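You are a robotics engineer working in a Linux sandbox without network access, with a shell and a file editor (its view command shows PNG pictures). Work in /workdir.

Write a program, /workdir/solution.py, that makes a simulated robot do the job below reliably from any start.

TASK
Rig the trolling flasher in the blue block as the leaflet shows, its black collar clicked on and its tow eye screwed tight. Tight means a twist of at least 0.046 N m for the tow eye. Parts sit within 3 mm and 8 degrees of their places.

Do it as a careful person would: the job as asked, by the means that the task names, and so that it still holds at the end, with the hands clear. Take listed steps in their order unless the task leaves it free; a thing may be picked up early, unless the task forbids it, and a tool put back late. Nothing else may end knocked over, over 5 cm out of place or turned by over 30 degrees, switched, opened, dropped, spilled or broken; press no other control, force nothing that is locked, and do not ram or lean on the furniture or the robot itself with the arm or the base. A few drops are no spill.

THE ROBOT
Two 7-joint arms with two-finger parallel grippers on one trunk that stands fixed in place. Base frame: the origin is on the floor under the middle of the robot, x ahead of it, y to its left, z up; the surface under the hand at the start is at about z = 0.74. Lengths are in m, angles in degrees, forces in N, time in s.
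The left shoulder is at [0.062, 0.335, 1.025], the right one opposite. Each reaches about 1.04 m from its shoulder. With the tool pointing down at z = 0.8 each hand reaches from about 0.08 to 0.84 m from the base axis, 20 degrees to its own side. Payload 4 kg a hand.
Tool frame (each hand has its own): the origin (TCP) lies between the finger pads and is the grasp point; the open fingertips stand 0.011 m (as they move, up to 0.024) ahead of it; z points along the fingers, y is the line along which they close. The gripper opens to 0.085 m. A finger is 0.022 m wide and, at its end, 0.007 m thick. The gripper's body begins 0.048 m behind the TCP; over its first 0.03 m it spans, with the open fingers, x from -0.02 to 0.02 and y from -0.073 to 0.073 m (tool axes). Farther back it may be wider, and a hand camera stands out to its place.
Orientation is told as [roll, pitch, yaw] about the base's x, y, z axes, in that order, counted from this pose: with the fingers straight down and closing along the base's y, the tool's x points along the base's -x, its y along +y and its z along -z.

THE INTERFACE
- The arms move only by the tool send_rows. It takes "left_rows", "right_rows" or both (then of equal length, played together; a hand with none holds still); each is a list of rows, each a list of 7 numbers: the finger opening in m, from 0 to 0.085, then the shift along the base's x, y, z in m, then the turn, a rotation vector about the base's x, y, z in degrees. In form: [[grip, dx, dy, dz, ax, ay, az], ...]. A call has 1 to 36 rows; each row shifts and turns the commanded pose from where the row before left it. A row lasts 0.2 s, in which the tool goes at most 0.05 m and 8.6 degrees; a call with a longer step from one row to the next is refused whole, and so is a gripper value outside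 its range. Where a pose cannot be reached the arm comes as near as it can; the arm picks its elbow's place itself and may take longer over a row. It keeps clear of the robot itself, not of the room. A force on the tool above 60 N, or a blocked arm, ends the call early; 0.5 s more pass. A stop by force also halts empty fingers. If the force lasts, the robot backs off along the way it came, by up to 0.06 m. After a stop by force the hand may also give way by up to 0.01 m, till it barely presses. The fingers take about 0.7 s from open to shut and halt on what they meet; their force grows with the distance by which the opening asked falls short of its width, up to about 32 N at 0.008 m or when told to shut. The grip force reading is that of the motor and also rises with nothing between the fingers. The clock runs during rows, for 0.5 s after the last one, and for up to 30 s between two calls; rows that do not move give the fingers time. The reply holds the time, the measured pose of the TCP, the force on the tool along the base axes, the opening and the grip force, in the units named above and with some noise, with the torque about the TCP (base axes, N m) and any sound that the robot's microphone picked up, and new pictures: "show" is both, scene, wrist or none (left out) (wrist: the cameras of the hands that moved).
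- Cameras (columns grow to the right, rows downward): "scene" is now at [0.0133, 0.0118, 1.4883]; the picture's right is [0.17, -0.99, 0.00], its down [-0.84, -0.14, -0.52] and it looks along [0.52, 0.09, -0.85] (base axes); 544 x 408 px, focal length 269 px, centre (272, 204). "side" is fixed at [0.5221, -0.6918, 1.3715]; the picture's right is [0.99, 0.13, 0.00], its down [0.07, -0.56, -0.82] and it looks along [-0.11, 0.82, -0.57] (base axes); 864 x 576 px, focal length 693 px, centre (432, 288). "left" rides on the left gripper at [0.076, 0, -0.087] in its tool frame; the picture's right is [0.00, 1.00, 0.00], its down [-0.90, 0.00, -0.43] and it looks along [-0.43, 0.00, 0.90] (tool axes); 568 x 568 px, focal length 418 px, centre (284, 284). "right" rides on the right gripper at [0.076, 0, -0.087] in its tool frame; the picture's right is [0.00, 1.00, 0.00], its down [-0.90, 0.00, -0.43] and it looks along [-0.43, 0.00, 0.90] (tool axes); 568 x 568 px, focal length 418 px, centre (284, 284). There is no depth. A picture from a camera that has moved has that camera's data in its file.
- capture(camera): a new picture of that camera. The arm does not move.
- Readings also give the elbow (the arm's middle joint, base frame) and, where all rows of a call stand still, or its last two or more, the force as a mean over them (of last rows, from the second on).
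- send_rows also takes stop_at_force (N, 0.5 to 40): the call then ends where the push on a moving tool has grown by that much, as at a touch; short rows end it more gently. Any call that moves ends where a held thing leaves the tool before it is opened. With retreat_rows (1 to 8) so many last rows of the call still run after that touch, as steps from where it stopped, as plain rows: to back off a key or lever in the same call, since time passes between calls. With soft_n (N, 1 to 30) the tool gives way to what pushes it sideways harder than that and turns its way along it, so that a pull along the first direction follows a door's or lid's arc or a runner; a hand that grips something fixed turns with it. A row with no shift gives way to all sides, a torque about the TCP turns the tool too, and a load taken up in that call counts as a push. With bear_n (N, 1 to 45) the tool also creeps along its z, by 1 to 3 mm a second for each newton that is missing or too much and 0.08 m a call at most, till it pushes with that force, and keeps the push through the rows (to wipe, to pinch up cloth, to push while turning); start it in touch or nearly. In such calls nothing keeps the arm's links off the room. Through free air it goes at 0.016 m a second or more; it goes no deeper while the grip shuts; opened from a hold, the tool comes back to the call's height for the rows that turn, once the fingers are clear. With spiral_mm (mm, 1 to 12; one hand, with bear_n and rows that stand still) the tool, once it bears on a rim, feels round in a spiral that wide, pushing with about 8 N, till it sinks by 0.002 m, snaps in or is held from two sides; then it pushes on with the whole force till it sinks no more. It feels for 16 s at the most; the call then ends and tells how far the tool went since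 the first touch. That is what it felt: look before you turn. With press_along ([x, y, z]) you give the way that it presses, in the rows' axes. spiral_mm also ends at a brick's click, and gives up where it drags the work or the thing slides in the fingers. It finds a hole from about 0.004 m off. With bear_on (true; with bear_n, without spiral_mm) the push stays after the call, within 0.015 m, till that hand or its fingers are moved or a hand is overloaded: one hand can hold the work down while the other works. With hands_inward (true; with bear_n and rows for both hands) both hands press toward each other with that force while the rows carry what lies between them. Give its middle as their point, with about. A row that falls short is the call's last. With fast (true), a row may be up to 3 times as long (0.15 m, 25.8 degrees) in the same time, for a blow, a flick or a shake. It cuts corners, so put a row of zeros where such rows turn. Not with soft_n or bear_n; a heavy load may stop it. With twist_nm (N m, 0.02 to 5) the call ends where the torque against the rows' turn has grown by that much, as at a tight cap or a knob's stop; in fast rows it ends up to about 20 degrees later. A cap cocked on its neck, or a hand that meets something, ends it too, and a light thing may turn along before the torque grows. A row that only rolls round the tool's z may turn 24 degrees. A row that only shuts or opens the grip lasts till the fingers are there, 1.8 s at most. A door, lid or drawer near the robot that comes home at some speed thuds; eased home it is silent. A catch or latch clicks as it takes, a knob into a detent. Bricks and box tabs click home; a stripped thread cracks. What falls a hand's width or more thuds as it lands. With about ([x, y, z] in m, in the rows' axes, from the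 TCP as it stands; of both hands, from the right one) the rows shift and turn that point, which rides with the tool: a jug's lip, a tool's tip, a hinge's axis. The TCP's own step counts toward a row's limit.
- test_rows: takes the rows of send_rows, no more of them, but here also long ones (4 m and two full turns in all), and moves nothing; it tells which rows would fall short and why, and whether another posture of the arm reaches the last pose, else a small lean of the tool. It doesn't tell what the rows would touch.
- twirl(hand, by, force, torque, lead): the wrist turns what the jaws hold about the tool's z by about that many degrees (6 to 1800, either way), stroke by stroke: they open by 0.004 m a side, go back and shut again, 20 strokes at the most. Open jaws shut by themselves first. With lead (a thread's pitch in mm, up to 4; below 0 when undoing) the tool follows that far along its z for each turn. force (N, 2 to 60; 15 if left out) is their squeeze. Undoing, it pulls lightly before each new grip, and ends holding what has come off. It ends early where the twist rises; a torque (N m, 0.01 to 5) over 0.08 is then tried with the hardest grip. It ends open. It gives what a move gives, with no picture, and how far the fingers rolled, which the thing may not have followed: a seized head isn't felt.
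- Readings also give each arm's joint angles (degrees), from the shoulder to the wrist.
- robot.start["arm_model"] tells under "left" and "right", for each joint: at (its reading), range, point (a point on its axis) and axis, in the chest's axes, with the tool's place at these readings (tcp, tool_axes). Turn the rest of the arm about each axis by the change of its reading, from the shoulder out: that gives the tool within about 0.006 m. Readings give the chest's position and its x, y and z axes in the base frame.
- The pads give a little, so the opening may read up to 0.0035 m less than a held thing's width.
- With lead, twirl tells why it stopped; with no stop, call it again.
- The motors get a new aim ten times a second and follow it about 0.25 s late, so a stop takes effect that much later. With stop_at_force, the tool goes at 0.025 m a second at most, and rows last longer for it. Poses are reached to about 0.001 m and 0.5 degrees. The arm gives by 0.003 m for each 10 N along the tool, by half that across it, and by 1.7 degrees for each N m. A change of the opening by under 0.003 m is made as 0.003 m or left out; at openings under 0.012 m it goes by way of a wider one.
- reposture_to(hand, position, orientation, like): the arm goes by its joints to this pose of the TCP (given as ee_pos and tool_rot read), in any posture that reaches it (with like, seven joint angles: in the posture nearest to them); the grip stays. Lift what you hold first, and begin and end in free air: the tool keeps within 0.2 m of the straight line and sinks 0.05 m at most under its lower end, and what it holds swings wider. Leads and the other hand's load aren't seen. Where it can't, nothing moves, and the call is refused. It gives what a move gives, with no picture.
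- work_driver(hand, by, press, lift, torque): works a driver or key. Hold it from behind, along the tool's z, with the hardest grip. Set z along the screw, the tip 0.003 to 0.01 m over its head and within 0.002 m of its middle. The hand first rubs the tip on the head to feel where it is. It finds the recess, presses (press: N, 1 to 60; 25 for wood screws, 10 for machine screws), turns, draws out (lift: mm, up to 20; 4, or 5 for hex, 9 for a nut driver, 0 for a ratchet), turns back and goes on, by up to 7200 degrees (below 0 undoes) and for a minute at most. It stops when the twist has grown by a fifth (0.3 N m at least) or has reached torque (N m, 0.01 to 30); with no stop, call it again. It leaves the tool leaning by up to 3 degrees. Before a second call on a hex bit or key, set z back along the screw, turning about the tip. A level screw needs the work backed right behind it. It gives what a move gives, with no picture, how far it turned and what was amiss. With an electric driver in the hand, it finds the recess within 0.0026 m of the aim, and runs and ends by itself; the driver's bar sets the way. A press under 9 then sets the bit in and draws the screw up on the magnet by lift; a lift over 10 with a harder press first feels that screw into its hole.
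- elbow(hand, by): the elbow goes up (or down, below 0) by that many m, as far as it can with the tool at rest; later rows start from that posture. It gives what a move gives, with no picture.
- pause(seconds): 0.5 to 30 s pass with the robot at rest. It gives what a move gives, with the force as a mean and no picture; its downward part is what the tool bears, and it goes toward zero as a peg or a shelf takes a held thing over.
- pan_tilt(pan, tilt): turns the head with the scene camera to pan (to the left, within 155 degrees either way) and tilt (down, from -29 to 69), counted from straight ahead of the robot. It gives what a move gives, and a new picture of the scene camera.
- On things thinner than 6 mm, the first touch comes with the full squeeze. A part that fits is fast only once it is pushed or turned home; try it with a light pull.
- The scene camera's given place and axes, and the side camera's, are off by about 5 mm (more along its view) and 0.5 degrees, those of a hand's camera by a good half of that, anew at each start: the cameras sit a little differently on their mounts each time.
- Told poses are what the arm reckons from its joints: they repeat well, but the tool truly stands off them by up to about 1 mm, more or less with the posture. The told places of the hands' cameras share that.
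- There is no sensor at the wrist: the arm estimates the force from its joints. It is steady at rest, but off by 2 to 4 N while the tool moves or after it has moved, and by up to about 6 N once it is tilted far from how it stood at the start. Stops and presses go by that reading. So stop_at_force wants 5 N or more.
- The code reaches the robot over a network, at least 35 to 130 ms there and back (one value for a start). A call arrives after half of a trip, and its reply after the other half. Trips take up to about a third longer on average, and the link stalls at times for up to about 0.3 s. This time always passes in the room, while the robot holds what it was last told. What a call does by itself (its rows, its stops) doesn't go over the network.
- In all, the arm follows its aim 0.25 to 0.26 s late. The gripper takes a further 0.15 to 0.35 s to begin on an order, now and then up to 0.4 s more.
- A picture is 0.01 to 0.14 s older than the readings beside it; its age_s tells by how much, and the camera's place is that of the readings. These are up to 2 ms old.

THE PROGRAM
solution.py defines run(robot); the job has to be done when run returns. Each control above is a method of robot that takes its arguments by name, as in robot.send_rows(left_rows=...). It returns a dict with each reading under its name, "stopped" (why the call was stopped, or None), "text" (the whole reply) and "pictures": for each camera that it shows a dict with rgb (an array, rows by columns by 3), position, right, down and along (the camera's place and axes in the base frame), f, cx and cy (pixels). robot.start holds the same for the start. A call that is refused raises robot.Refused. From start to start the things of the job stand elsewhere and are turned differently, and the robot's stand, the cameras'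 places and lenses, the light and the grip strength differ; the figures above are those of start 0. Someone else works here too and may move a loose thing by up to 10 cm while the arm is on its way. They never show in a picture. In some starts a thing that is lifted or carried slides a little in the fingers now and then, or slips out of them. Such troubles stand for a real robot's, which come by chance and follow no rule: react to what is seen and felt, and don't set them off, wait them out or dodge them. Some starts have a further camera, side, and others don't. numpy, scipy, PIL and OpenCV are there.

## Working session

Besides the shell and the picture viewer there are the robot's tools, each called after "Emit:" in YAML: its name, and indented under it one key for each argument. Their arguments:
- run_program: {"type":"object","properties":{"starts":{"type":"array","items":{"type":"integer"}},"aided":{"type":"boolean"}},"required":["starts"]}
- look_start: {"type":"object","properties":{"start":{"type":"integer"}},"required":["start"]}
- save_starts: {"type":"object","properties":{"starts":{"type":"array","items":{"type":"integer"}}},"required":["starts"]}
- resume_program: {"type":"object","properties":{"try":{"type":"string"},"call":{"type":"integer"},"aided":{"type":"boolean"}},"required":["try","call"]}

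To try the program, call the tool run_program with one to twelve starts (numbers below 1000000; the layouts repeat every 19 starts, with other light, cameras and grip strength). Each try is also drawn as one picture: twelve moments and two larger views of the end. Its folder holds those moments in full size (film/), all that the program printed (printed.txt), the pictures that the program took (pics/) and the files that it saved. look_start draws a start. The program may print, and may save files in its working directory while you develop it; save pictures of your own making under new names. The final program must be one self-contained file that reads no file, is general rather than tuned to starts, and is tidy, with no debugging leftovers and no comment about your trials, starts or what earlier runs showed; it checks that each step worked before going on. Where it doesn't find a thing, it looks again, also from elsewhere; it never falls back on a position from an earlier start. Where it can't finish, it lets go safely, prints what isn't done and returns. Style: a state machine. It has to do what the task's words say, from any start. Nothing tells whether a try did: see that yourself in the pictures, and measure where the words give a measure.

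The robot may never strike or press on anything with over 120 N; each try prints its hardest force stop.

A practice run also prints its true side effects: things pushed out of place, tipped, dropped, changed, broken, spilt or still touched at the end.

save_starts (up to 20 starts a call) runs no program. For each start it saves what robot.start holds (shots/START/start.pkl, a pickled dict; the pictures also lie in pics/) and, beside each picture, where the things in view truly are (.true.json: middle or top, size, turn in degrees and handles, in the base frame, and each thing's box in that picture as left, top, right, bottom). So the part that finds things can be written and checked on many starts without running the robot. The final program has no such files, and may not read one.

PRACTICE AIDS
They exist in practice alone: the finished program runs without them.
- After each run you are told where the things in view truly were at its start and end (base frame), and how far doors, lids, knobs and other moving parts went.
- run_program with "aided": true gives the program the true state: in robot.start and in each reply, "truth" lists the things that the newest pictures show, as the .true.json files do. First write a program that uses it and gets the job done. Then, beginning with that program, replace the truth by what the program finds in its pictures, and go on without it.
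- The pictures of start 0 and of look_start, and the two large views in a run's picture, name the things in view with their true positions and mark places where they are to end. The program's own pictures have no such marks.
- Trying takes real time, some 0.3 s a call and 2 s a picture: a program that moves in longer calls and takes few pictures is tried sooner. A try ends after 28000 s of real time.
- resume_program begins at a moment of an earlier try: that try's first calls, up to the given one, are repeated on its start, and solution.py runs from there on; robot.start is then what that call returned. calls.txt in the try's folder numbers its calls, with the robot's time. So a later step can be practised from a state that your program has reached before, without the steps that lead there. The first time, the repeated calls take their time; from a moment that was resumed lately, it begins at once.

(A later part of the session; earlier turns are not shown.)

```bash
cd /workdir; cat src/d_world.py src/e_motion.py
```

```text
# ---------------------------------------------------------------- the kit and the bench

WALLS = np.array([0.42, 0.57])  # how far behind and left of the board's middle the arms may go
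THREAD_TILT = 52


class Kind:
    """A sort of part. It is gripped where it is width wide, at height hold; the pads reach dip below that.

    On the shaft it sinks over the part below and takes up rise. Let go with a lean under rock, it falls on its foot;
    knocked over, it leans by lying. Its stand holds it at height perch over the board. A fit of sure finds it.
    """

    def __init__(self, name, shape, colour, width=0, hold=0, dip=0, rise=None, sink=0, spins=range(0, 360, 15),
                 tilt=THREAD_TILT, rock=24, lying=90, perch=0, sure=0.45):
        self.name, self.shape, self.colour, self.spins, self.tilt = name, shape, colour, spins, tilt
        self.width, self.hold, self.dip, self.sink, self.perch = np.array([width, hold, dip, sink, perch]) * MM
        self.rise = shape.height - self.sink if rise is None else rise * MM
        self.rock, self.lying, self.sure = rock, lying, sure
        self.unlike = colour if colour in ("red", "green", "orange", "blue") else "foreign"
        self.reversible = shape in (BEAD, KEEL, COLLAR, TUBE)


# In the order in which they are looked for: the plainest first.
KINDS = {kind.name: kind for kind in [
    Kind("leaflet", LEAFLET, "paper", sure=0.3),
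    Kind("block", BLOCK, "blue"),
    Kind("leaf hood", HOOD, "orange", 15.6, 14.5, 4.6, sink=5.4, rock=42),
    Kind("leaf carrier", CARRIER, "orange", 15, 28, 6, rock=40),
    Kind("red bead", BEAD, "red", 13, 5, 4.3),
    Kind("green bead", BEAD, "green", 13, 5, 4.3, sure=0.57),
    Kind("disc star", STAR, "grey", 61, 0.6, 6, rise=1.2, spins=(0, 90, 180, 270), perch=21),
    Kind("shaft", SHAFT, "grey", 4, 46, 11, tilt=58, rock=0, perch=8.3),
    Kind("star bush", BUSH, "white", 26, 4.5, 3.7, rise=8.2, rock=40, lying=121),
    Kind("collar", COLLAR, "black", 26, 4.2, 3.2, rise=8.4, rock=42),
    Kind("keel weight", KEEL, "grey", 18, 8, 7),
    Kind("core tube", TUBE, "white", 11, 12, 9, rock=6),
    Kind("leaf", LEAF, "silver", 1.2, 70, 8, rise=0, spins=(0,), tilt=-8, rock=0, perch=6, sure=0.32),
    Kind("tow eye", EYE, "brass", 12.8, 7, 4, tilt=0),
    Kind("nose cone", CONE, "grey", 20, 3.6, 2.9, rock=34, lying=121)]}


class Body:
    def __init__(self, shape, pose):
        self.shape, self.pose = shape, pose

    @property
    def middle(self):
        return self.pose(self.shape.middle)

    @property
    def cloud(self):
        return self.pose(self.shape.cloud)


class Thing(Body):
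    def __init__(self, kind, pose, fallen=False):
        super().__init__(kind.shape, pose)
        self.kind, self.fallen, self.slot, self.measured = kind, fallen, None, False

    @property
    def perched(self):
        return self.kind.perch > 0 and not self.fallen

    @property
    def stands(self):
        return self.shape is SHAFT or lean(self.pose.axis) < 42

    @property
    def flat(self):
        """Whether it is a leaf or the star, and has fallen."""
        return self.fallen and self.shape in (LEAF, STAR)

    def ends(self):
        """Its pose, and the one with the other end up if that is all the same."""
        return [self.pose, reversed_pose(self.shape, self.pose)][:1 + self.kind.reversible]


def reversed_pose(shape, pose):
    return pose @ Pose(UP * shape.height, np.diag([1.0, -1.0, -1.0]))


def box_gaps(boxes, points):
    """Least distance from points to boxes; below zero inside."""
    if not len(points):
        return 1.0
    q = np.maximum(boxes[:, None, 0] - points, points - boxes[:, None, 1])
    return (norm(np.maximum(q, 0)) + np.minimum(q.max(2), 0)).min()


def box_corners(boxes):
    choice = np.array([[i & 1, i & 2, i & 4] for i in range(8)]) > 0
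    return np.where(choice, boxes[:, None, 1], boxes[:, None, 0]).reshape(-1, 3)


class Bench:
    """The board on the table with the fixtures, the loose parts and the rig."""

    def __init__(self, board):
        self.board, self.half = board, BOARD.corners.max(0)[:2]
        self.fixtures, self.loose, self.rig = [], [], []
        self.rim = board(Sheet(np.array([[-1, -1], [1, -1], [1, 1], [-1, 1]]) * self.half / MM).edges(None)[0])

    def inset(self, points):
        """How far inside the board's edge points lie."""
        return (self.half - abs(self.board.local(points)[..., :2])).min(-1)

    def floor(self, points):
        return np.where(self.inset(points) > 0, BOARD_Z, TABLE_Z)

    def outward(self, point):
        """The way out over the board's nearest edge, in degrees."""
        local = self.board.local(point)[:2]
        return self.board.yaw + azimuth(local * (self.half - abs(local) <= self.inset(point)))

    def settled(self, shape, pose):
        """Where a part comes to rest after a slide: level on the board, or leaning off its edge."""
        middle, k = pose(shape.middle), abs(pose.R[2]).argmax()
        pose = shape.resting(swing(pose.R[:, k], UP * np.sign(pose.R[2, k])) @ pose.R, middle, BOARD_Z)
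        edge = at_height(middle + self.inset(middle) * heading(self.outward(middle)), BOARD_Z)
        return pose if self.inset(middle) > 0 else Pose(edge, tipped(self.outward(middle), 19)) @ Pose(-edge) @ pose

    def rim_near(self, thing):
        """The board's edge, where it rises above a thing's foot."""
        return self.rim if self.floor(thing.middle) < BOARD_Z else self.rim[:0]

    def forget(self, thing):
        self.loose = [each for each in self.loose if each is not thing]

    def bodies(self, *but):
        return [body for body in self.fixtures + self.loose + self.rig if body not in but]

    def cloud(self, *but):
        return np.concatenate([body.cloud for body in self.bodies(*but)])

    def room(self, tool, boxes, cloud):
        """The gap between a hand and the nearest point of a cloud, up to 50 mm."""
        corners = tool(box_corners(boxes))
        near = np.all((cloud > corners.min(0) - 0.05) & (cloud < corners.max(0) + 0.05), axis=1)
        return min(0.05, box_gaps(boxes, tool.local(cloud[near])))

    def headroom(self, tool, boxes):
        """The gap between a hand and the board or table."""
        corners = tool(box_corners(boxes))
        return min((corners[:, 2] - self.floor(corners)).min(), self.room(tool, boxes, self.rim))


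def pinch_point(width, dip, tilt, x=None):
    """The point between the pads that the lowest corner of a tilted hand passes by dip; x may set it to one side."""
    sine, cosine = np.sin(np.radians(tilt)), np.cos(np.radians(tilt))
    if x is None:
        x = -max(0.0, PAD_HALF - dip / (abs(sine) + cosine)) * np.clip(tilt / 25, -1, 1)
    back = (dip - PAD_HALF * abs(sine) - x * sine) / cosine
    return np.array([x, 0, fingertip(width) - back])


def upright_tilt(axis):
    """The tilt of the hand that stands up an axis given in the tool frame."""
    return np.degrees(np.arctan2(axis[0], -axis[2]))


def pinching(point, R, pinch):
    """The tool pose with axes R that has its pinch point at point."""
    return Pose(point - R @ pinch, R)


def swung(pose, point, degrees):
    """A pose turned about the vertical through a point."""
    return Pose(point, spin(degrees)) @ Pose(-point) @ pose


def blend(a, b, share):
    return Pose(a.p + share * (b.p - a.p), turn(share * rotvec(b.R @ a.R.T)) @ a.R)


def spread(poses, step=0.015):
    """Poses at small steps along a path."""
    dense = []
    for a, b in zip(poses, poses[1:]):
        count = int(max(norm(b.p - a.p), 0.15 * norm(rotvec(b.R @ a.R.T))) / step) + 1
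        dense += [blend(a, b, k / count) for k in range(count)]
    return dense + [poses[-1]]


def slide_path(middle, start, end, step=0.015):
    """The moves of a flat part from one turn about its middle and shift to another, at small steps."""
    count = int(max(norm(end[1] - start[1]), 0.15 * np.radians(abs(end[0] - start[0]))) / step) + 2
    return [swung(Pose(), middle, angle).shifted(shift)
            for angle, shift in zip(np.linspace(start[0], end[0], count), np.linspace(start[1], end[1], count))]


# ---------------------------------------------------------------- moving about

PARKED = np.array([0.0, 0, 0, 52, 0, 95, 0])


def joint_line(a, b, step):
    return np.linspace(a, b, int(abs(b - a).max() / step) + 2)[1:]


class Mover:
    """Takes the hands from place to place, clear of the things on the bench and of the walls round it.

    Long ways are made by the joints, short ones by rows.
    """

    def __init__(self, robot):
        self.robot = robot
        self.arms = [Arm(robot, "right"), Arm(robot, "left")]
        self.bench = None

    def hull(self, arm):
        """Boxes round a hand and what it holds."""
        boxes = hand_boxes(arm.opening if arm.load else max(arm.grip, arm.opening))
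        if not arm.load:
            return boxes
        points = arm.held(arm.load.shape.cloud)
        cells = np.floor(points / 0.025) @ [1, 100, 10000]
        lumps = [points[cells == cell] for cell in np.unique(cells)]
        return np.concatenate([boxes, [[lump.min(0) - MM, lump.max(0) + MM] for lump in lumps]])

    def roomy(self, arm, track):
        """Whether the forearm and hand keep off the walls, the robot and what stands tall, along a joint path."""
        if track is None:
            return False
        cloud = self.bench.cloud(arm.load)
        tall = cloud[cloud[:, 2] > 0.92][::3]
        posts = np.array([[0, 0], *[each.chain.shoulder[:2] for each in self.arms]])
        here = arm.chain.forward(arm.joints)[1][3:, :2].max(0)
        walls = np.maximum(self.bench.board.p[:2] + WALLS, here + 0.02)
        for q in track[::-2]:
            tool, points, _ = arm.chain.forward(q)
            forearm, fist = np.linspace(points[3], points[5], 6), np.linspace(points[5], tool.p, 5)
            limb = np.concatenate([forearm, fist])
            if np.any(limb[:, :2] > walls) or points[3, 2] < arm.chain.shoulder[2] + 0.07:
                return False
            if norm(limb[:, :2]).min() < 0.16 or norm(fist[:, None, :2] - posts).min() < 0.15:
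                return False
            if len(tall) and norm(forearm[:, None] - tall).min() < 0.075:
                return False
        return True

    def postures(self, arm, poses):
        """Postures at the first of some poses, from which the arm can go through the others."""
        path = spread(poses)
        return (q for q in arm.chain.postures(poses[0]) if self.roomy(arm, arm.chain.follow(q, path)))

    def reaches(self, arm, *poses):
        return next(self.postures(arm, poses), None) is not None

    def clear(self, arm, poses, margin):
        boxes, cloud = self.hull(arm), self.bench.cloud(arm.load)
        return all(min(self.bench.room(pose, boxes, cloud), self.bench.headroom(pose, boxes)) > margin for pose in poses)

    def free_above(self, arm, pose):
        """The lowest pose over a given one that has free air all round, as far as the arm reaches."""
        for _ in range(30):
            higher = pose.shifted(UP * 0.01)
            if self.clear(arm, [pose], 0.028) or norm(arm.chain.wrist(higher)) > 0.715:
                break
            pose = higher
        return pose

    def passable(self, arm, stops):
        """Whether the arm can go by its joints from stop to stop."""
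        if any(q is None for q in stops):
            return False
        track = np.concatenate([joint_line(a, b, 2.5) for a, b in zip(stops, stops[1:])])
        if not self.roomy(arm, track) or not all(arm.chain.within(q) for q in stops[1:]):
            return False
        tools = [arm.chain.forward(q)[0] for q in track]
        ends = np.array([arm.chain.forward(stops[0])[0].p, tools[-1].p])
        return all(self.clear(arm, [tool], min(0.025, norm(ends - tool.p).min() / 4)) for tool in tools[::-1])

    def joint_route(self, arm, goal):
        """The stops of the lowest way by the joints that touches nothing, or None."""
        start = arm.joints
        routes = [[start, goal]]
        for height in (0.9, 0.98, 1.05, 1.11, 1.17):
            a, b = arm.chain.lifted(start, height), arm.chain.lifted(goal, height)
            routes += [[start, a, goal], [start, b, goal], [start, a, b, goal]]
        routes += [[start, a, PARKED, b, goal], [start, PARKED, goal]]
        for lift, bend in itertools.product((15, 30, 45), (0, 20, -15)):
            c, d = (q - [0, min(lift, q[1] + 15), 0, -bend, 0, 0, 0] for q in (start, goal))
            routes += [[start, c, b, goal], [start, a, d, goal], [start, c, d, goal], [start, c, PARKED, d, goal]]
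        return next((stops for stops in routes if self.passable(arm, stops)), None)

    def ride(self, arm, stops, goal):
        """Goes along a route in hops that keep the tool near a straight line."""
        hops = [q for a, b in zip(stops, stops[1:]) if abs(b - a).max() > 1 for q in arm.chain.hops(a, b)]
        poses = [arm.chain.forward(q)[0] for q in hops[:-1]] + [goal]
        for pose, q in zip(poses, hops):
            if not arm.reposture(pose, q):
                half = (arm.joints + q) / 2
                if not (arm.reposture(arm.chain.forward(half)[0], half) and arm.reposture(pose, q)):
                    return False
        return True

    def glance(self, arm, *steps):
        """A picture from the first of some nearby places that the hand can get to, else from where it is."""
        for step in steps:
            path = spread([arm.aim, arm.aim.shifted(step)])
            if norm(arm.chain.wrist(path[-1])) < 0.722 and self.roomy(arm, arm.chain.follow(arm.joints, path)):
                if self.clear(arm, path[-1:], 0.004):
                    return arm.look(path[-1], step=0.015)
        return arm.look()

    def look_down(self, arm, eye, target):
        """A picture taken from eye, or from a little farther out, toward a target; None if the arm can't get there."""
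        arm.grip = OPEN
        for ahead, az in itertools.product((0, 0.04, 0.08), (0, 40, -40)):
            place = eye + [ahead, 0, 0]
            along = unit(target - place)
            right = unit(np.cross(along, heading(az)))
            if self.go(arm, Pose(place, np.c_[right, np.cross(along, right), along]) @ arm.mount.inverse()):
                return arm.look()
        return None

    def sweep(self, turn_number):
        """Pictures from above along the whole board, each half by the hand on its side; each turn from other places."""
        board, views = self.bench.board, []
        for k, y in enumerate(np.linspace(0.41, -0.41, 7 + turn_number % 3)):
            eye = board([(0.08, -0.05)[(k + turn_number) % 2], y, 0.4])
            views.append(self.look_down(self.arms[int(y > 0.01)], eye, board([-0.03 * (turn_number % 2), 0.8 * y, 0])))
        return [view for view in views if view]

    def leave(self, arm):
        """Rises into free air."""
        risen = self.free_above(arm, arm.aim)
        if risen is not arm.aim:
            arm.move(risen, step=0.02)

    def go(self, arm, goal, then=()):
        """Brings a hand to a goal, in a posture from which it can go on through the poses of then; tells if it did."""
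        for other in self.arms:
            if other is not arm:
                self.park(other)
        if norm(goal.p - arm.aim.p) < 0.2 and norm(rotvec(goal.R @ arm.aim.R.T)) < 0.6:
            if self.clear(arm, spread([arm.aim, goal])[1:], 0.005):
                if self.roomy(arm, arm.chain.follow(arm.joints, spread([arm.aim, goal, *then]))) and arm.move(goal):
                    return True
        self.leave(arm)
        entry = self.free_above(arm, goal)
        if not self.clear(arm, spread([entry, goal]), 0.002):
            return False
        for q in self.postures(arm, [entry, goal, *then]):
            stops = self.joint_route(arm, q)
            if stops and self.ride(arm, stops, entry) and (entry is goal or arm.move(goal, step=0.02)):
                return True
        return False

    def travel(self, arm, goal, then=()):
        if not self.go(arm, goal, then):
            raise Trouble("the %s arm finds no way" % arm.name)

    def park(self, arm):
        """Folds an arm up out of the way."""
        if abs(arm.joints - PARKED)[[1, 3, 5]].max() < 8 and norm(arm.pose.p - arm.chain.forward(PARKED)[0].p) < 0.03:
            return
        self.leave(arm)
        stops = self.joint_route(arm, PARKED)
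        if not (stops and self.ride(arm, stops, arm.chain.forward(PARKED)[0])):
            raise Trouble("the %s arm cannot make way" % arm.name)
```

```bash
cd /workdir; cat src/f_grasp.py; cat mk.sh dev/drive.py dev/d23.py dev/dbg.py dev/env.py; cat dev/tsurvey.py dev/tflat.py
```

```text
# ---------------------------------------------------------------- ways to take a part

TILTS = np.arange(-38, 63, 4.0)  # at which the hand can work close over the board
ODD_HOLDS = ((0, 0), (0, 7), (0, -7), (0, 8.5), (0, -8.5), (25, -6), (25, -9), (38, -9), (-25, 9), (-36, 8))  # tilt, mm across the pads


def spread_for(width):
    """The opening with which the fingers go round a part."""
    return min(OPEN, width + 0.012)


def landing(kind, held, width):
    """How best to let a held part go over a level floor: its cost, the tool's pose and whether the part will stand."""
    leans = np.array([lean(hand(0, tilt) @ held.axis) for tilt in TILTS])
    stands = leans.min() < kind.rock
    misses = leans if stands else abs(leans - kind.lying)
    corners, options = box_corners(hand_boxes(spread_for(width))), []
    for tilt, miss in zip(TILTS, misses):
        if miss < (kind.rock if stands else misses.min() + 10):
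            pose = kind.shape.resting(hand(0, tilt) @ held.R, np.zeros(3), 0.0) @ held.inverse()
            drop = max(0.0, -pose(corners)[:, 2].min())
            options.append((drop / MM + 4 * (miss / max(kind.rock, 5)) ** 2, pose.shifted(UP * (drop + 0.3 * MM)), stands))
    return min(options, key=lambda option: option[0])


class Grasp:
    """A way to take a thing: the hand's axes and a spot in the thing's frame, and the point between the pads for it.

    With a final one the thing can go straight to its place; else it is set down first.
    """

    def __init__(self, pose, axes, spot, pinch, width, cost=0.0, final=True):
        self.pose, self.spot, self.width, self.cost, self.final = pose, spot, width, cost, final
        self.tool, self.pinch, self.opening = pinching(spot, axes, pinch), pinch, spread_for(width)

    @property
    def way_off(self):
        """The direction from which the fingers come, and in which they lift the thing."""
        closing = self.pose.R @ self.tool.R[:, 1]
        return self.pose.axis if lean(self.pose.axis) < 42 else unit(UP - closing * closing[2])


def grasps_of(part, floor):
    if part.shape is SHAFT:
        return shaft_grasps(part)
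    if part.shape is LEAF and part.fallen:
        return leaf_grasps(part)
    return standing_grasps(part) if part.stands else lying_grasps(part, floor)


def shaft_grasps(part):
    """Ways to take the lying shaft: near its tab and deep in the fingers, as far as what is under it allows."""
    kind, down = part.kind, azimuth(-part.pose.R[2])
    holds, dips = kind.hold + np.array([0, -10, 15, 35, 60, 90]) * MM, np.array([11, 7, 5, 3.8, 2.8]) * MM
    for axes, bother in ((hand(down, kind.tilt), 0), (hand(down + 180, -40), 8)):
        tilt = hand_angles(part.pose.R @ axes)[1]
        for hold, dip in itertools.product(holds, dips):
            cost = bother + (kind.dip - dip) / MM + abs(hold - kind.hold) / 0.008
            yield Grasp(part.pose, axes, UP * hold, pinch_point(kind.width, dip, tilt), kind.width, cost)


def standing_grasps(part):
    """Ways to take a part that stands. A carrier that leans swings in the grip, so it has to be stood up first."""
    kind, spot = part.kind, UP * part.kind.hold
    steady = part.shape is not CARRIER or lean(part.pose.axis) < 10
    for angle in kind.spins:
        yield Grasp(part.pose, hand(angle, kind.tilt), spot, pinch_point(kind.width, kind.dip, kind.tilt), kind.width, 0, steady)
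        for tilt, x in ODD_HOLDS if not kind.perch else ():
            pinch = pinch_point(kind.width, kind.dip, tilt, x * MM)
            yield Grasp(part.pose, hand(angle, tilt), spot, pinch, kind.width, 14 + abs(x) / 7, False)


def leaf_grasps(part):
    """Ways to take a fallen leaf: by its faces if it is steep, else across its widest part, where that has air under it."""
    by_faces = [(z, 0, cover, 1.2) for z in (70, 55, 40, 25, 10) for cover in (8, 3)]
    by_rim = [(40, x, cover, 31) for x in (0, 4, -4, 7.5, -7.5) for cover in (9, 6.5, 4.5)]
    for angle, tilt in itertools.product((0, 90, 180, 270), range(-180, 180, 8)):
        axes = hand(angle, tilt)
        _, closing, fingers = part.pose.R[2] @ axes
        for z, x, cover, width in np.array(by_rim if angle % 180 else by_faces) * MM if abs(closing) < 0.72 and fingers < -0.5 else ():
            cost = 10 + 8 * (1 + fingers) + (9 * MM - cover + abs(x) / 3) / MM + max(0, abs(tilt) - 66) / 20
            grasp = Grasp(part.pose, axes, UP * z, np.array([x, 0, fingertip(width) - cover]), width, cost, False)
            if grasp.tool.local(LEAF.corners)[:, 2].min() > fingertip(width) - 0.05:
                yield grasp


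def lying_grasps(part, floor):
    """Ways to take a part that has fallen over: across its axis, by its ends or, if nothing else fits, askew."""
    kind = part.kind
    for pose in part.ends():
        toward = azimuth(pose.axis)
        ways = [(az, UP * kind.hold, kind.width) for az in toward + np.arange(0, 360, 180 if lean(pose.axis) < 160 else 30)]
        if kind.reversible:
            ways.append((toward + 90, kind.shape.middle, kind.shape.height))
        for az, spot, width in ways:
            dip = min(pose(spot)[2] - floor - 0.7 * MM, 10 * MM)
            for tilt in (58, 52, 40, 28, 16, 8, 0, -8, -16, -24, -31, -38):
                for x in (-7, -3.5, 0, 3.5, 7) + (-8.5, 8.5) * (tilt == 0):
                    pinch = pinch_point(width, dip, tilt, x * MM)
                    cover = fingertip(width) - pinch[2]
                    if cover < 2.5 * MM:
                        continue
                    grasp = Grasp(pose, pose.R.T @ hand(az, tilt), spot, pinch, width, max(0, 4 * MM - cover) / MM + abs(x) / 14)
                    held = grasp.tool.inverse()
                    on_shaft = upright_tilt(held.axis)
                    threads = kind.shape in (BEAD, KEEL, TUBE, CONE) and (50 < on_shaft < 67 or -39 < on_shaft < -30)
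                    if threads and abs(held.axis[1]) < 0.1:
                        hang = -grasp.tool(np.array([[-PAD_HALF, 0, fingertip(width)], [PAD_HALF, 0, fingertip(width)]]))[:, 2].min()
                        grasp.cost += 2 * (on_shaft < 0) + max(0, hang) / 0.004
                    else:
                        cost, _, stands = landing(kind, held, width)
                        grasp.cost, grasp.final = grasp.cost + cost + (6 if stands else 20), False
                    yield grasp
    for az, (tilt, x) in itertools.product(range(0, 360, 15), ODD_HOLDS + ((52, -7),)):
        across = (part.cloud - part.middle) @ heading(az + 90)
        spot = part.middle + heading(az + 90) * (across.max() + across.min()) / 2
        pinch = pinch_point(np.ptp(across), spot[2] - floor - 0.7 * MM, tilt, x * MM)
        yield Grasp(part.pose, part.pose.R.T @ hand(az, tilt), part.pose.local(spot), pinch, np.ptp(across), 45, False)
#!/bin/bash
# usage: mk.sh [UNTIL] [RESUME file]
cd /workdir
(cat src/*.py dev/dbg.py; echo "UNTIL=${1:-99};RESUME='${2:+/workdir/$2}'"; cat ${DRIVE:-dev/drive.py}) > solution.py
python3 -c "exec(open('/workdir/solution.py').read())"

import builtins
def print(*a,**k):
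    builtins.print(*a,**k)
    if 'file' not in k: say('!!',*a)
def run(robot):
    robot=Counted(robot)
    if RESUME:
        robot.n=int(RESUME[-7:-3]);job,state=load_state(RESUME,robot);job.get_bearings=state
    else: job=Rigger(robot)
    try: job.run()
    except SystemExit: pass
    except Exception:
        import traceback;print(traceback.format_exc()[-900:])

import builtins
def print(*a,**k):
    builtins.print(*a,**k)
    if 'file' not in k: say('!!',*a)
def run(robot):
    robot=Counted(robot)
    if RESUME:
        robot.n=int(RESUME[-7:-3]);job,state=load_state(RESUME,robot);job.get_bearings=state
    else: job=Rigger(robot)
    try: job.run()
    except SystemExit: pass
    except Exception:
        import traceback;print(traceback.format_exc()[-900:])

BOARDS=np.array([[0.462, 0.298, 0.34, 0.059, 0.536, 0.213], [0.464, 0.27, 0.423, -0.33, 0.563, 0.12], [0.449, 0.114, 0.376, -0.328, 0.395, 0.32], [0.368, 0.255, 0.354, -0.441, 0.315, -0.085], [0.264, 0.26, 0.349, -0.392, 0.471, 0.019], [0.357, 0.166, 0.311, -0.226, 0.553, 0.188], [0.447, 0.09, 0.275, -0.277, 0.546, 0.124], [0.311, 0.343, 0.275, -0.271, 0.493, 0.162], [0.356, 0.228, 0.287, -0.434, 0.455, 0.065], [0.4, -0.181, 0.522, -0.332, 0.583, 0.13], [0.38, 0.381, 0.481, -0.262, 0.598, 0.176], [0.472, 0.139, 0.469, -0.372, 0.317, -0.078], [0.566, 0.413, 0.424, -0.276, 0.331, 0.427], [0.241, -0.06, 0.378, -0.38, 0.424, 0.107], [0.253, -0.231, 0.251, -0.392, 0.488, 0.071], [0.416, 0.287, 0.405, -0.151, 0.591, 0.023], [0.249, -0.055, 0.229, -0.181, 0.455, 0.115], [0.291, 0.105, 0.336, -0.326, 0.289, 0.23], [0.317, 0.431, 0.312, -0.271, 0.542, 0.227]])
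# layout: (count of rigged parts, share of the way to the block)
PLAN={13:(9,.3),15:(11,.5),17:(12,0.),18:(10,.7),0:(12,.4),1:(9,0.15),2:(4,.3),3:(4,0.),4:(0,0.)}
_place=Rigger.place
def place(self):
    if not hasattr(self,'lay'): self.lay=int(norm(BOARDS-[x for sh in(KEEL,HOOD,CARRIER) for x in [t for t in self.bench.loose if t.shape is sh][0].middle[:2]]).argmin())
    k=self.lay;n,share=PLAN.get(k,(99,0))
    if len(self.rig)==n and self.is_due(self.part) and not getattr(self,'dropped',0):
        self.dropped=1;arm=self.arm;print('layout',k,'DROP',self.part.kind.name)
        if share:
            self.leave(arm);self.go(arm,arm.aim.shifted((self.block.pose.p-arm.aim.p)*[share,share,0]+[-.03,0,0]))
        load,arm.load=arm.load,None
        arm.set_grip(arm.width+.008,rest=3);arm.slide(UP*.02,step=.01);arm.set_grip(0,rest=3)
        arm.lost=arm.pose@arm.held
        raise Trouble('dropped on purpose')
    return _place(self)
Rigger.place=place


# ---- development helpers
import pickle, os, io
np.set_printoptions(precision=4,suppress=True,linewidth=160)
def say(*a):
    print(*a,file=open('log.txt','a'))
def keep(view,name):
    cv2.imwrite(name+'.png',view.rgb[...,::-1])
    pickle.dump(dict(f=view.f,cx=view.centre[0]+.5,cy=view.centre[1]+.5,cam=(view.camera.p,view.camera.R),tool=None if view.tool is None else (view.tool.p,view.tool.R),opening=view.opening),open(name+'.pkl','wb'))
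def loadv(name):
    name=name[:-4] if name[-4:] in('.png','.pkl') else name
    d=pickle.load(open(name+'.pkl','rb'));d['rgb']=cv2.imread(name+'.png')[...,::-1].copy()
    return View(d,Pose(*d['cam']),d['tool'] and Pose(*d['tool']),d['opening'])
_n=[0]
def note(tag,thing,prior,share,views):
    _n[0]+=1
    if thing is None:
        say('#%03d'%_n[0],tag,'NOTHING')
        for i,v in enumerate(views): keep(v,'v%03d%s_%s_nothing'%(_n[0],'abcdefghijklmnopqrstuvwxyz'[i],tag))
        return
    k=thing.kind;h=UP*k.hold
    d='' if prior is None else 'd %s rot %s'%(np.round((thing.pose(h)-prior(h))/MM,1),np.round(np.degrees(rotvec(thing.pose.R@prior.R.T)),1))
    say('#%03d'%_n[0],tag,k.name,np.round(thing.pose(h),4),'lean %.1f yaw %.1f'%(lean(thing.pose.axis),thing.pose.yaw),d,'share %.3f'%share,truth_of(tag,thing))
    for i,v in enumerate(views):
        name='v%03d%s_%s_%s'%(_n[0],'abcdefghijklmnopqrstuvwxyz'[i],tag.replace(' ',''),k.name.replace(' ',''))
        keep(v,name);pickle.dump((k.name,thing.pose.p,thing.pose.R,None if prior is None else (prior.p,prior.R)),open(name+'.fit','wb'))
_T={}
_NAMES={'green rig bead':'green bead','red rig bead':'red bead','rotor leaf':'leaf','flasher shaft':'shaft','star collar':'collar'}
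def truth_of(tag,thing):
    try:
        pose=_T['arm'].pose@thing.pose if tag in('held','slid') else thing.pose
        name='shaft' if thing.kind.name=='rod' else thing.kind.name
        m=pose(KINDS[name].shape.middle)
        c=[t for t in _T.get('truth') or [] if _NAMES.get(t['name'],t['name'])==name and 'centre' in t]
        if not c or tag=='survey': return ''
        t=min(c,key=lambda t:norm(m-t['centre']))
        return 'TRUE err %s tilt %s yaw %s'%(np.round((m-t['centre'])/MM,1),t.get('tilt'),t.get('yaw'))
    except Exception as e: return repr(e)
def log(a,tag='',tgt=None):
    r=a.reply;n=a.name;_T['arm']=a
    say('   ',tag,n[0],'t',r['t'],np.round(a.pose.p,4),np.round(hand_angles(a.pose.R)).astype(int),'F',r[n+'_force'],'o',r[n+'_opening'],'' if tgt is None else np.round((a.pose.p-tgt.p)*1000,1),(r.get('stopped') or '')[:40],extra(r))
def extra(r):
    return ' | '.join(l for l in r.get('text','').splitlines() if not l.startswith(('t:','left_','right_','chest','head pan','stopped','hardest')) and 'joints allow' not in l)[:200]
class Counted:
    def __init__(s,robot,n=0): s._r=robot;s.n=n;s.start=robot.start;s.Refused=robot.Refused
    def __getattr__(s,k):
        f=getattr(s._r,k)
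        def g(**kw):
            try: r=f(**kw)
            except s.Refused as e:
                say('    [REFUSED %s]'%k,str(e)[:300],{a:np.round(b,2).tolist() if isinstance(b,list) else b for a,b in kw.items() if 'rows' not in a});raise
            s.n+=1
            if r.get('pictures') and r.get('truth'):
                _T['truth']=r['truth'];pickle.dump((s.n,r.get('t'),r['truth']),open('truth.log','ab'))
            if k in('send_rows','reposture_to','elbow','twirl'):
                pickle.dump((s.n,k,kw,{a:b for a,b in r.items() if a not in('pictures','truth')}),open('moves.log','ab'))
                if r['stopped'] and 'as much as was asked' not in r['stopped']: say('    [STOP %d]'%s.n,r['stopped'][:200],r['left_elbow'],r['right_elbow'])
                if 'heard' in r['text']: say('    [%d t=%s]'%(s.n,r['t']),[l for l in r['text'].splitlines() if 'heard' in l])
            return r
        return g
_SHAPES=lambda:{**{k:v for k,v in globals().items() if isinstance(v,Shape)},**{'stand%d'%i:v for i,v in enumerate(STANDS.values())}}
class _P(pickle.Pickler):
    def persistent_id(s,o):
        if isinstance(o,Counted): return ('robot',)
        if isinstance(o,Kind) and o.name in KINDS: return ('kind',o.name)
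        if isinstance(o,Shape):
            for k,v in _SHAPES().items():
                if v is o: return ('s',k)
        if isinstance(o,type) and globals().get(o.__name__) is o: return ('g',o.__name__)
def checkpoint(job,state):
    if state is None: return
    job._state=state.__name__;job._n=_n[0]
    for a in job.arms: a.reply={k:v for k,v in a.reply.items() if k not in('pictures','truth','arm_model')}
    _P(open('ck_%04d.st'%job.robot.n,'wb')).dump(job)
    say('== ck',job.robot.n,state.__name__,len(job.rig),job.part and job.part.kind.name,'t',max(a.reply['t'] for a in job.arms))
    if len(job.rig)>=UNTIL: raise SystemExit
def load_state(path,robot):
    class U(pickle.Unpickler):
        def persistent_load(s,i): return robot if i[0]=='robot' else KINDS[i[1]] if i[0]=='kind' else _SHAPES()[i[1]] if i[0]=='s' else globals()[i[1]]
    job=U(open(path,'rb')).load();_n[0]=job._n
    return job,getattr(job,job._state)
UNTIL=99
import sys,glob
sys.path.insert(0,'/workdir/dev')
for _f in sorted(glob.glob('/workdir/src/*.py')): exec(compile(open(_f).read(),_f,'exec'))
exec(open('/workdir/dev/dbg.py').read())
from mont import mont
def section(v,c,half=22,z0=-3,z1=25,s=14,normal=None):
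    """picture on the upright plane through c that faces the camera; c=(x,y,zbase)"""
    c=np.array(c,float);d=unit((c-v.camera.p)*[1,1,0]) if normal is None else normal;e=np.cross(d,UP)
    X,Z=np.meshgrid(np.arange(-half*s,half*s+1)/s,np.arange(z1*s,z0*s-1,-1)/s)
    im=cv2.remap(v.rgb,*v.project(c+X[...,None]*MM*e+Z[...,None]*MM*UP).astype(np.float32).transpose(2,0,1),cv2.INTER_CUBIC)
    im=(255*(im/255.)**0.75).astype(np.uint8).copy()
    for x in range(-half//5*5+5,half+1,5):
        for z in range(0,z1+1,5): cv2.circle(im,(int((x+half)*s),int((z1-z)*s)),1,(0,255,255) if x and z else (255,0,255),-1)
    return im
def plan_view(v,c,half=22,s=10):
    c=np.array(c,float);X,Y=np.meshgrid(np.arange(-half*s,half*s+1)/s,np.arange(half*s,-half*s-1,-1)/s)
    im=cv2.remap(v.rgb,*v.project(c+np.dstack([X,Y,0*X])*MM).astype(np.float32).transpose(2,0,1),cv2.INTER_CUBIC)
    im=(255*(im/255.)**0.75).astype(np.uint8).copy()
    for x in range(-half//5*5+5,half+1,5):
        for z in range(-half//5*5+5,half+1,5): cv2.circle(im,(int((x+half)*s),int((half-z)*s)),1,(0,255,255) if x and z else (255,0,255),-1)
    return im
def overlay(v,shape,pose,half=None,s=3,more=()):
    c=v.project(pose(shape.middle));half=half or int(shape.radius*v.f/v.camera.local(pose(shape.middle))[2]*1.25)+6
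    s=s if s>20 else s*2*half;k=s/(2*half)
    M=np.array([[k,0,(half-c[0])*k],[0,k,(half-c[1])*k]]);im=cv2.warpAffine(v.rgb,M,(int(s),int(s)),flags=cv2.INTER_CUBIC)
    for sh,po in ((shape,pose),*more):
        for u in seen_edges(sh,po,v)[1]: cv2.circle(im,tuple(np.round((M@np.r_[u,1])*16).astype(int)),20,(0,255,255),-1,cv2.LINE_AA,4)
    return im
def survey_data(N):
    d=glob.glob('/workdir/runs/01[78]_start%d'%N)[0];p,R,T,names=pickle.load(open(d+'/survey.pkl','rb'))
    return Pose(p,R),[loadv(d+'/s%d'%i) for i in range(len(names))],names,T,loadv(d+'/scene')
NAMES={'green rig bead':'green bead','red rig bead':'red bead','rotor leaf':'leaf','flasher shaft':'shaft','star collar':'collar'}
def true_things(T):
    out=[];seen=[]
    for t in T:
        k=KINDS[NAMES.get(t['name'],t['name'])];R=spin(t['yaw'])
        if any(n==k.name and norm(np.array(c)-t['centre'])<.005 for n,c in seen): continue
        seen.append((k.name,t['centre']))
        if k.name=='shaft': R=np.array([[0,0,1],[-1,0,0],[0,-1,0.]]).T
        th=Thing(k,Pose(np.array(t['centre'])-R@k.shape.middle,R));th.tilt=t['tilt'];out.append(th)
    S=[t for t in out if t.kind.name=='shaft'][0].middle.copy();S[2]=BOARD_Z
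    th=Thing(KINDS['block'],Pose(S+[0.076,-0.014,0],spin(90)));th.tilt=0
    return out+[th],S
exec(open('/workdir/dev/env.py').read())
import time
class R:
    def __init__(s,N): s.start=pickle.load(open('/workdir/shots/%d/start.pkl'%N,'rb'))
for N in map(int,sys.argv[1:]):
    t0=time.time();B,V,names,T,sc=survey_data(N);TT,S=true_things(T)
    job=Rigger(R(N));job.bench=Bench(B);out=[]
    def note(tag,th,prior,q,views):
        k=th.kind.name;tr=[t for t in TT if t.kind.name==k];e='';out.append(q)
        if tr: t=min(tr,key=lambda t:norm(t.middle-th.middle));e='%s tilt %d'%(np.round((th.middle-t.middle)/MM,1),t.tilt)
        bad=q<.45 or (tr and (norm(th.middle-t.middle)>.0035 or abs(min(lean(th.pose.axis),180-lean(th.pose.axis))-min(t.tilt,180-t.tilt))>8 or k=='shaft' and th.pose.axis[1]>0))
        if bad: print('%-13s q %.2f'%(k,q),np.round(th.middle,3),'lean %.0f yaw %.0f'%(lean(th.pose.axis),th.pose.yaw),e)
    ok=job.find_things(V);b=job.bench
    job.robot=Counted.__new__(Counted);_P(open('/workdir/dev/bench%d.st'%N,'wb')).dump(b)
    fp=''
    if os.environ.get('FP'):
        s=Search(b,V,b.board([0.06,0,0]),np.array([.3,.56]),2*MM);s.explain(*b.bodies());s.explain_room()
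        fp=' '.join('%.2f'%s.find(k)[1] for k in list(KINDS.values())[2:])
    print('==',N,ok,round(time.time()-t0),' '.join('%.2f'%q for q in out),'|',fp,flush=True)
"""survey of dropped things (run 021)"""
exec(open('/workdir/dev/env.py').read())
import time
class R: pass
Trial=Rigger
NAMES={'green rig bead':'green bead','red rig bead':'red bead','rotor leaf':'leaf','flasher shaft':'shaft','star collar':'collar'}
for N in sys.argv[1:]:
    d='/workdir/runs/021_start'+N;T,n=pickle.load(open(d+'/after.pkl','rb'));V=[loadv(d+'/s%d'%i) for i in range(n)]
    job,_=load_state(sorted(glob.glob(d+'/ck_*.st'))[1],R());t0=time.time();ims=[]
    for t in job.bench.loose: t.fallen=False
    job.misleading=[]
    def note(tag,th,prior,q,views):
        if th is None: print('none');return
        k=th.kind.name;tr=[t for t in T if NAMES.get(t['name'],t['name'])==k];e=''
        if tr: t=min(tr,key=lambda t:norm(t['centre']-th.middle));e='%s tilt %d yaw %d'%(np.round((th.middle-t['centre'])/MM,1),t['tilt'],t['yaw'])
        if tag=='survey':
            print('%-13s q %.2f'%(k,q),np.round(th.middle,3),'lean %.0f az %.0f ny %.0f'%(lean(th.pose.axis),azimuth(th.pose.axis),lean(th.pose.R[:,1])),e,'%.0fs'%(time.time()-t0),flush=True)
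        elif q>.3 and (not tr or norm(th.middle-t['centre'])>.003): print('   kept',k,'%.2f'%q,e)
    print('==',N,job.find_things(V))
    job.robot=Counted.__new__(Counted);_P(open('/workdir/dev/drop%s.st'%N,'wb')).dump(job.bench)
```

```bash
cd /workdir; (python3 dev/tsurvey.py 0 1 2 3 4 5 6 7 8 9 > /tmp/o1 2>&1 &  python3 dev/tsurvey.py 10 11 12 13 14 15 16 17 18 > /tmp/o2 2>&1; wait); cat /tmp/o1 /tmp/o2
```

```text
== 0 True 28 0.57 0.74 0.85 0.78 0.74 0.67 0.84 0.83 0.75 0.72 0.83 0.79 0.79 0.81 0.75 0.65 0.72 0.70 0.80 0.81 | 
leaflet       q 0.45 [ 0.678 -0.01   0.769] lean 0 yaw 4 
== 1 True 32 0.45 0.71 0.80 0.77 0.85 0.70 0.78 0.72 0.73 0.66 0.78 0.78 0.84 0.69 0.71 0.75 0.64 0.69 0.71 0.82 | 
leaflet       q 0.43 [0.665 0.099 0.769] lean 0 yaw -2 
== 2 True 31 0.43 0.79 0.88 0.80 0.75 0.79 0.86 0.85 0.74 0.72 0.80 0.75 0.83 0.80 0.78 0.70 0.73 0.65 0.78 0.75 | 
== 3 True 24 0.45 0.75 0.85 0.79 0.84 0.72 0.85 0.85 0.74 0.70 0.83 0.79 0.85 0.74 0.80 0.74 0.67 0.63 0.75 0.83 | 
== 4 True 25 0.50 0.74 0.83 0.81 0.75 0.77 0.86 0.90 0.76 0.73 0.80 0.75 0.86 0.78 0.73 0.71 0.75 0.73 0.68 0.82 | 
== 5 True 29 0.46 0.76 0.86 0.80 0.79 0.70 0.82 0.91 0.76 0.75 0.83 0.75 0.83 0.78 0.73 0.67 0.73 0.65 0.78 0.89 | 
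== 6 True 34 0.46 0.76 0.80 0.79 0.76 0.70 0.87 0.67 0.73 0.67 0.81 0.64 0.76 0.69 0.72 0.74 0.69 0.71 0.75 0.78 | 
== 7 True 27 0.50 0.75 0.86 0.77 0.73 0.76 0.90 0.86 0.71 0.69 0.76 0.71 0.80 0.73 0.72 0.67 0.72 0.68 0.77 0.76 | 
leaflet       q 0.43 [ 0.588 -0.063  0.769] lean 0 yaw -6 
== 8 True 31 0.43 0.74 0.89 0.79 0.82 0.78 0.82 0.75 0.73 0.71 0.79 0.70 0.84 0.69 0.72 0.75 0.77 0.71 0.82 0.84 | 
== 9 True 21 0.50 0.74 0.82 0.78 0.77 0.64 0.85 0.84 0.72 0.71 0.81 0.74 0.77 0.76 0.74 0.73 0.69 0.72 0.78 0.83 | 
leaflet       q 0.41 [0.671 0.013 0.77 ] lean 0 yaw -2 
== 10 True 33 0.41 0.75 0.83 0.80 0.72 0.70 0.87 0.86 0.75 0.75 0.82 0.77 0.84 0.77 0.74 0.76 0.68 0.66 0.79 0.88 | 
== 11 True 27 0.49 0.73 0.83 0.77 0.73 0.70 0.86 0.92 0.75 0.71 0.80 0.73 0.83 0.73 0.72 0.70 0.66 0.57 0.64 0.90 | 
== 12 True 26 0.46 0.73 0.79 0.79 0.69 0.61 0.80 0.87 0.73 0.67 0.80 0.70 0.76 0.73 0.71 0.76 0.67 0.65 0.71 0.86 | 
== 13 True 25 0.51 0.73 0.82 0.80 0.75 0.74 0.83 0.82 0.72 0.75 0.82 0.78 0.72 0.72 0.72 0.76 0.70 0.72 0.78 0.78 | 
== 14 True 25 0.51 0.76 0.88 0.81 0.77 0.74 0.86 0.85 0.73 0.68 0.84 0.70 0.84 0.72 0.77 0.75 0.76 0.71 0.74 0.83 | 
leaflet       q 0.43 [ 0.727 -0.159  0.769] lean 0 yaw 1 
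== 15 True 32 0.43 0.77 0.87 0.81 0.74 0.70 0.90 0.85 0.76 0.70 0.85 0.73 0.77 0.76 0.75 0.77 0.75 0.71 0.78 0.90 | 
== 16 True 29 0.50 0.75 0.78 0.79 0.79 0.68 0.90 0.86 0.71 0.73 0.82 0.69 0.70 0.73 0.77 0.72 0.73 0.62 0.77 0.80 | 
leaflet       q 0.42 [0.654 0.07  0.769] lean 0 yaw 8 
== 17 True 33 0.42 0.76 0.84 0.82 0.81 0.73 0.88 0.90 0.76 0.75 0.80 0.77 0.75 0.79 0.75 0.74 0.70 0.64 0.77 0.85 | 
== 18 True 27 0.51 0.74 0.87 0.76 0.77 0.60 0.84 0.85 0.72 0.73 0.80 0.67 0.74 0.75 0.78 0.70 0.74 0.69 0.79 0.87 | 
```

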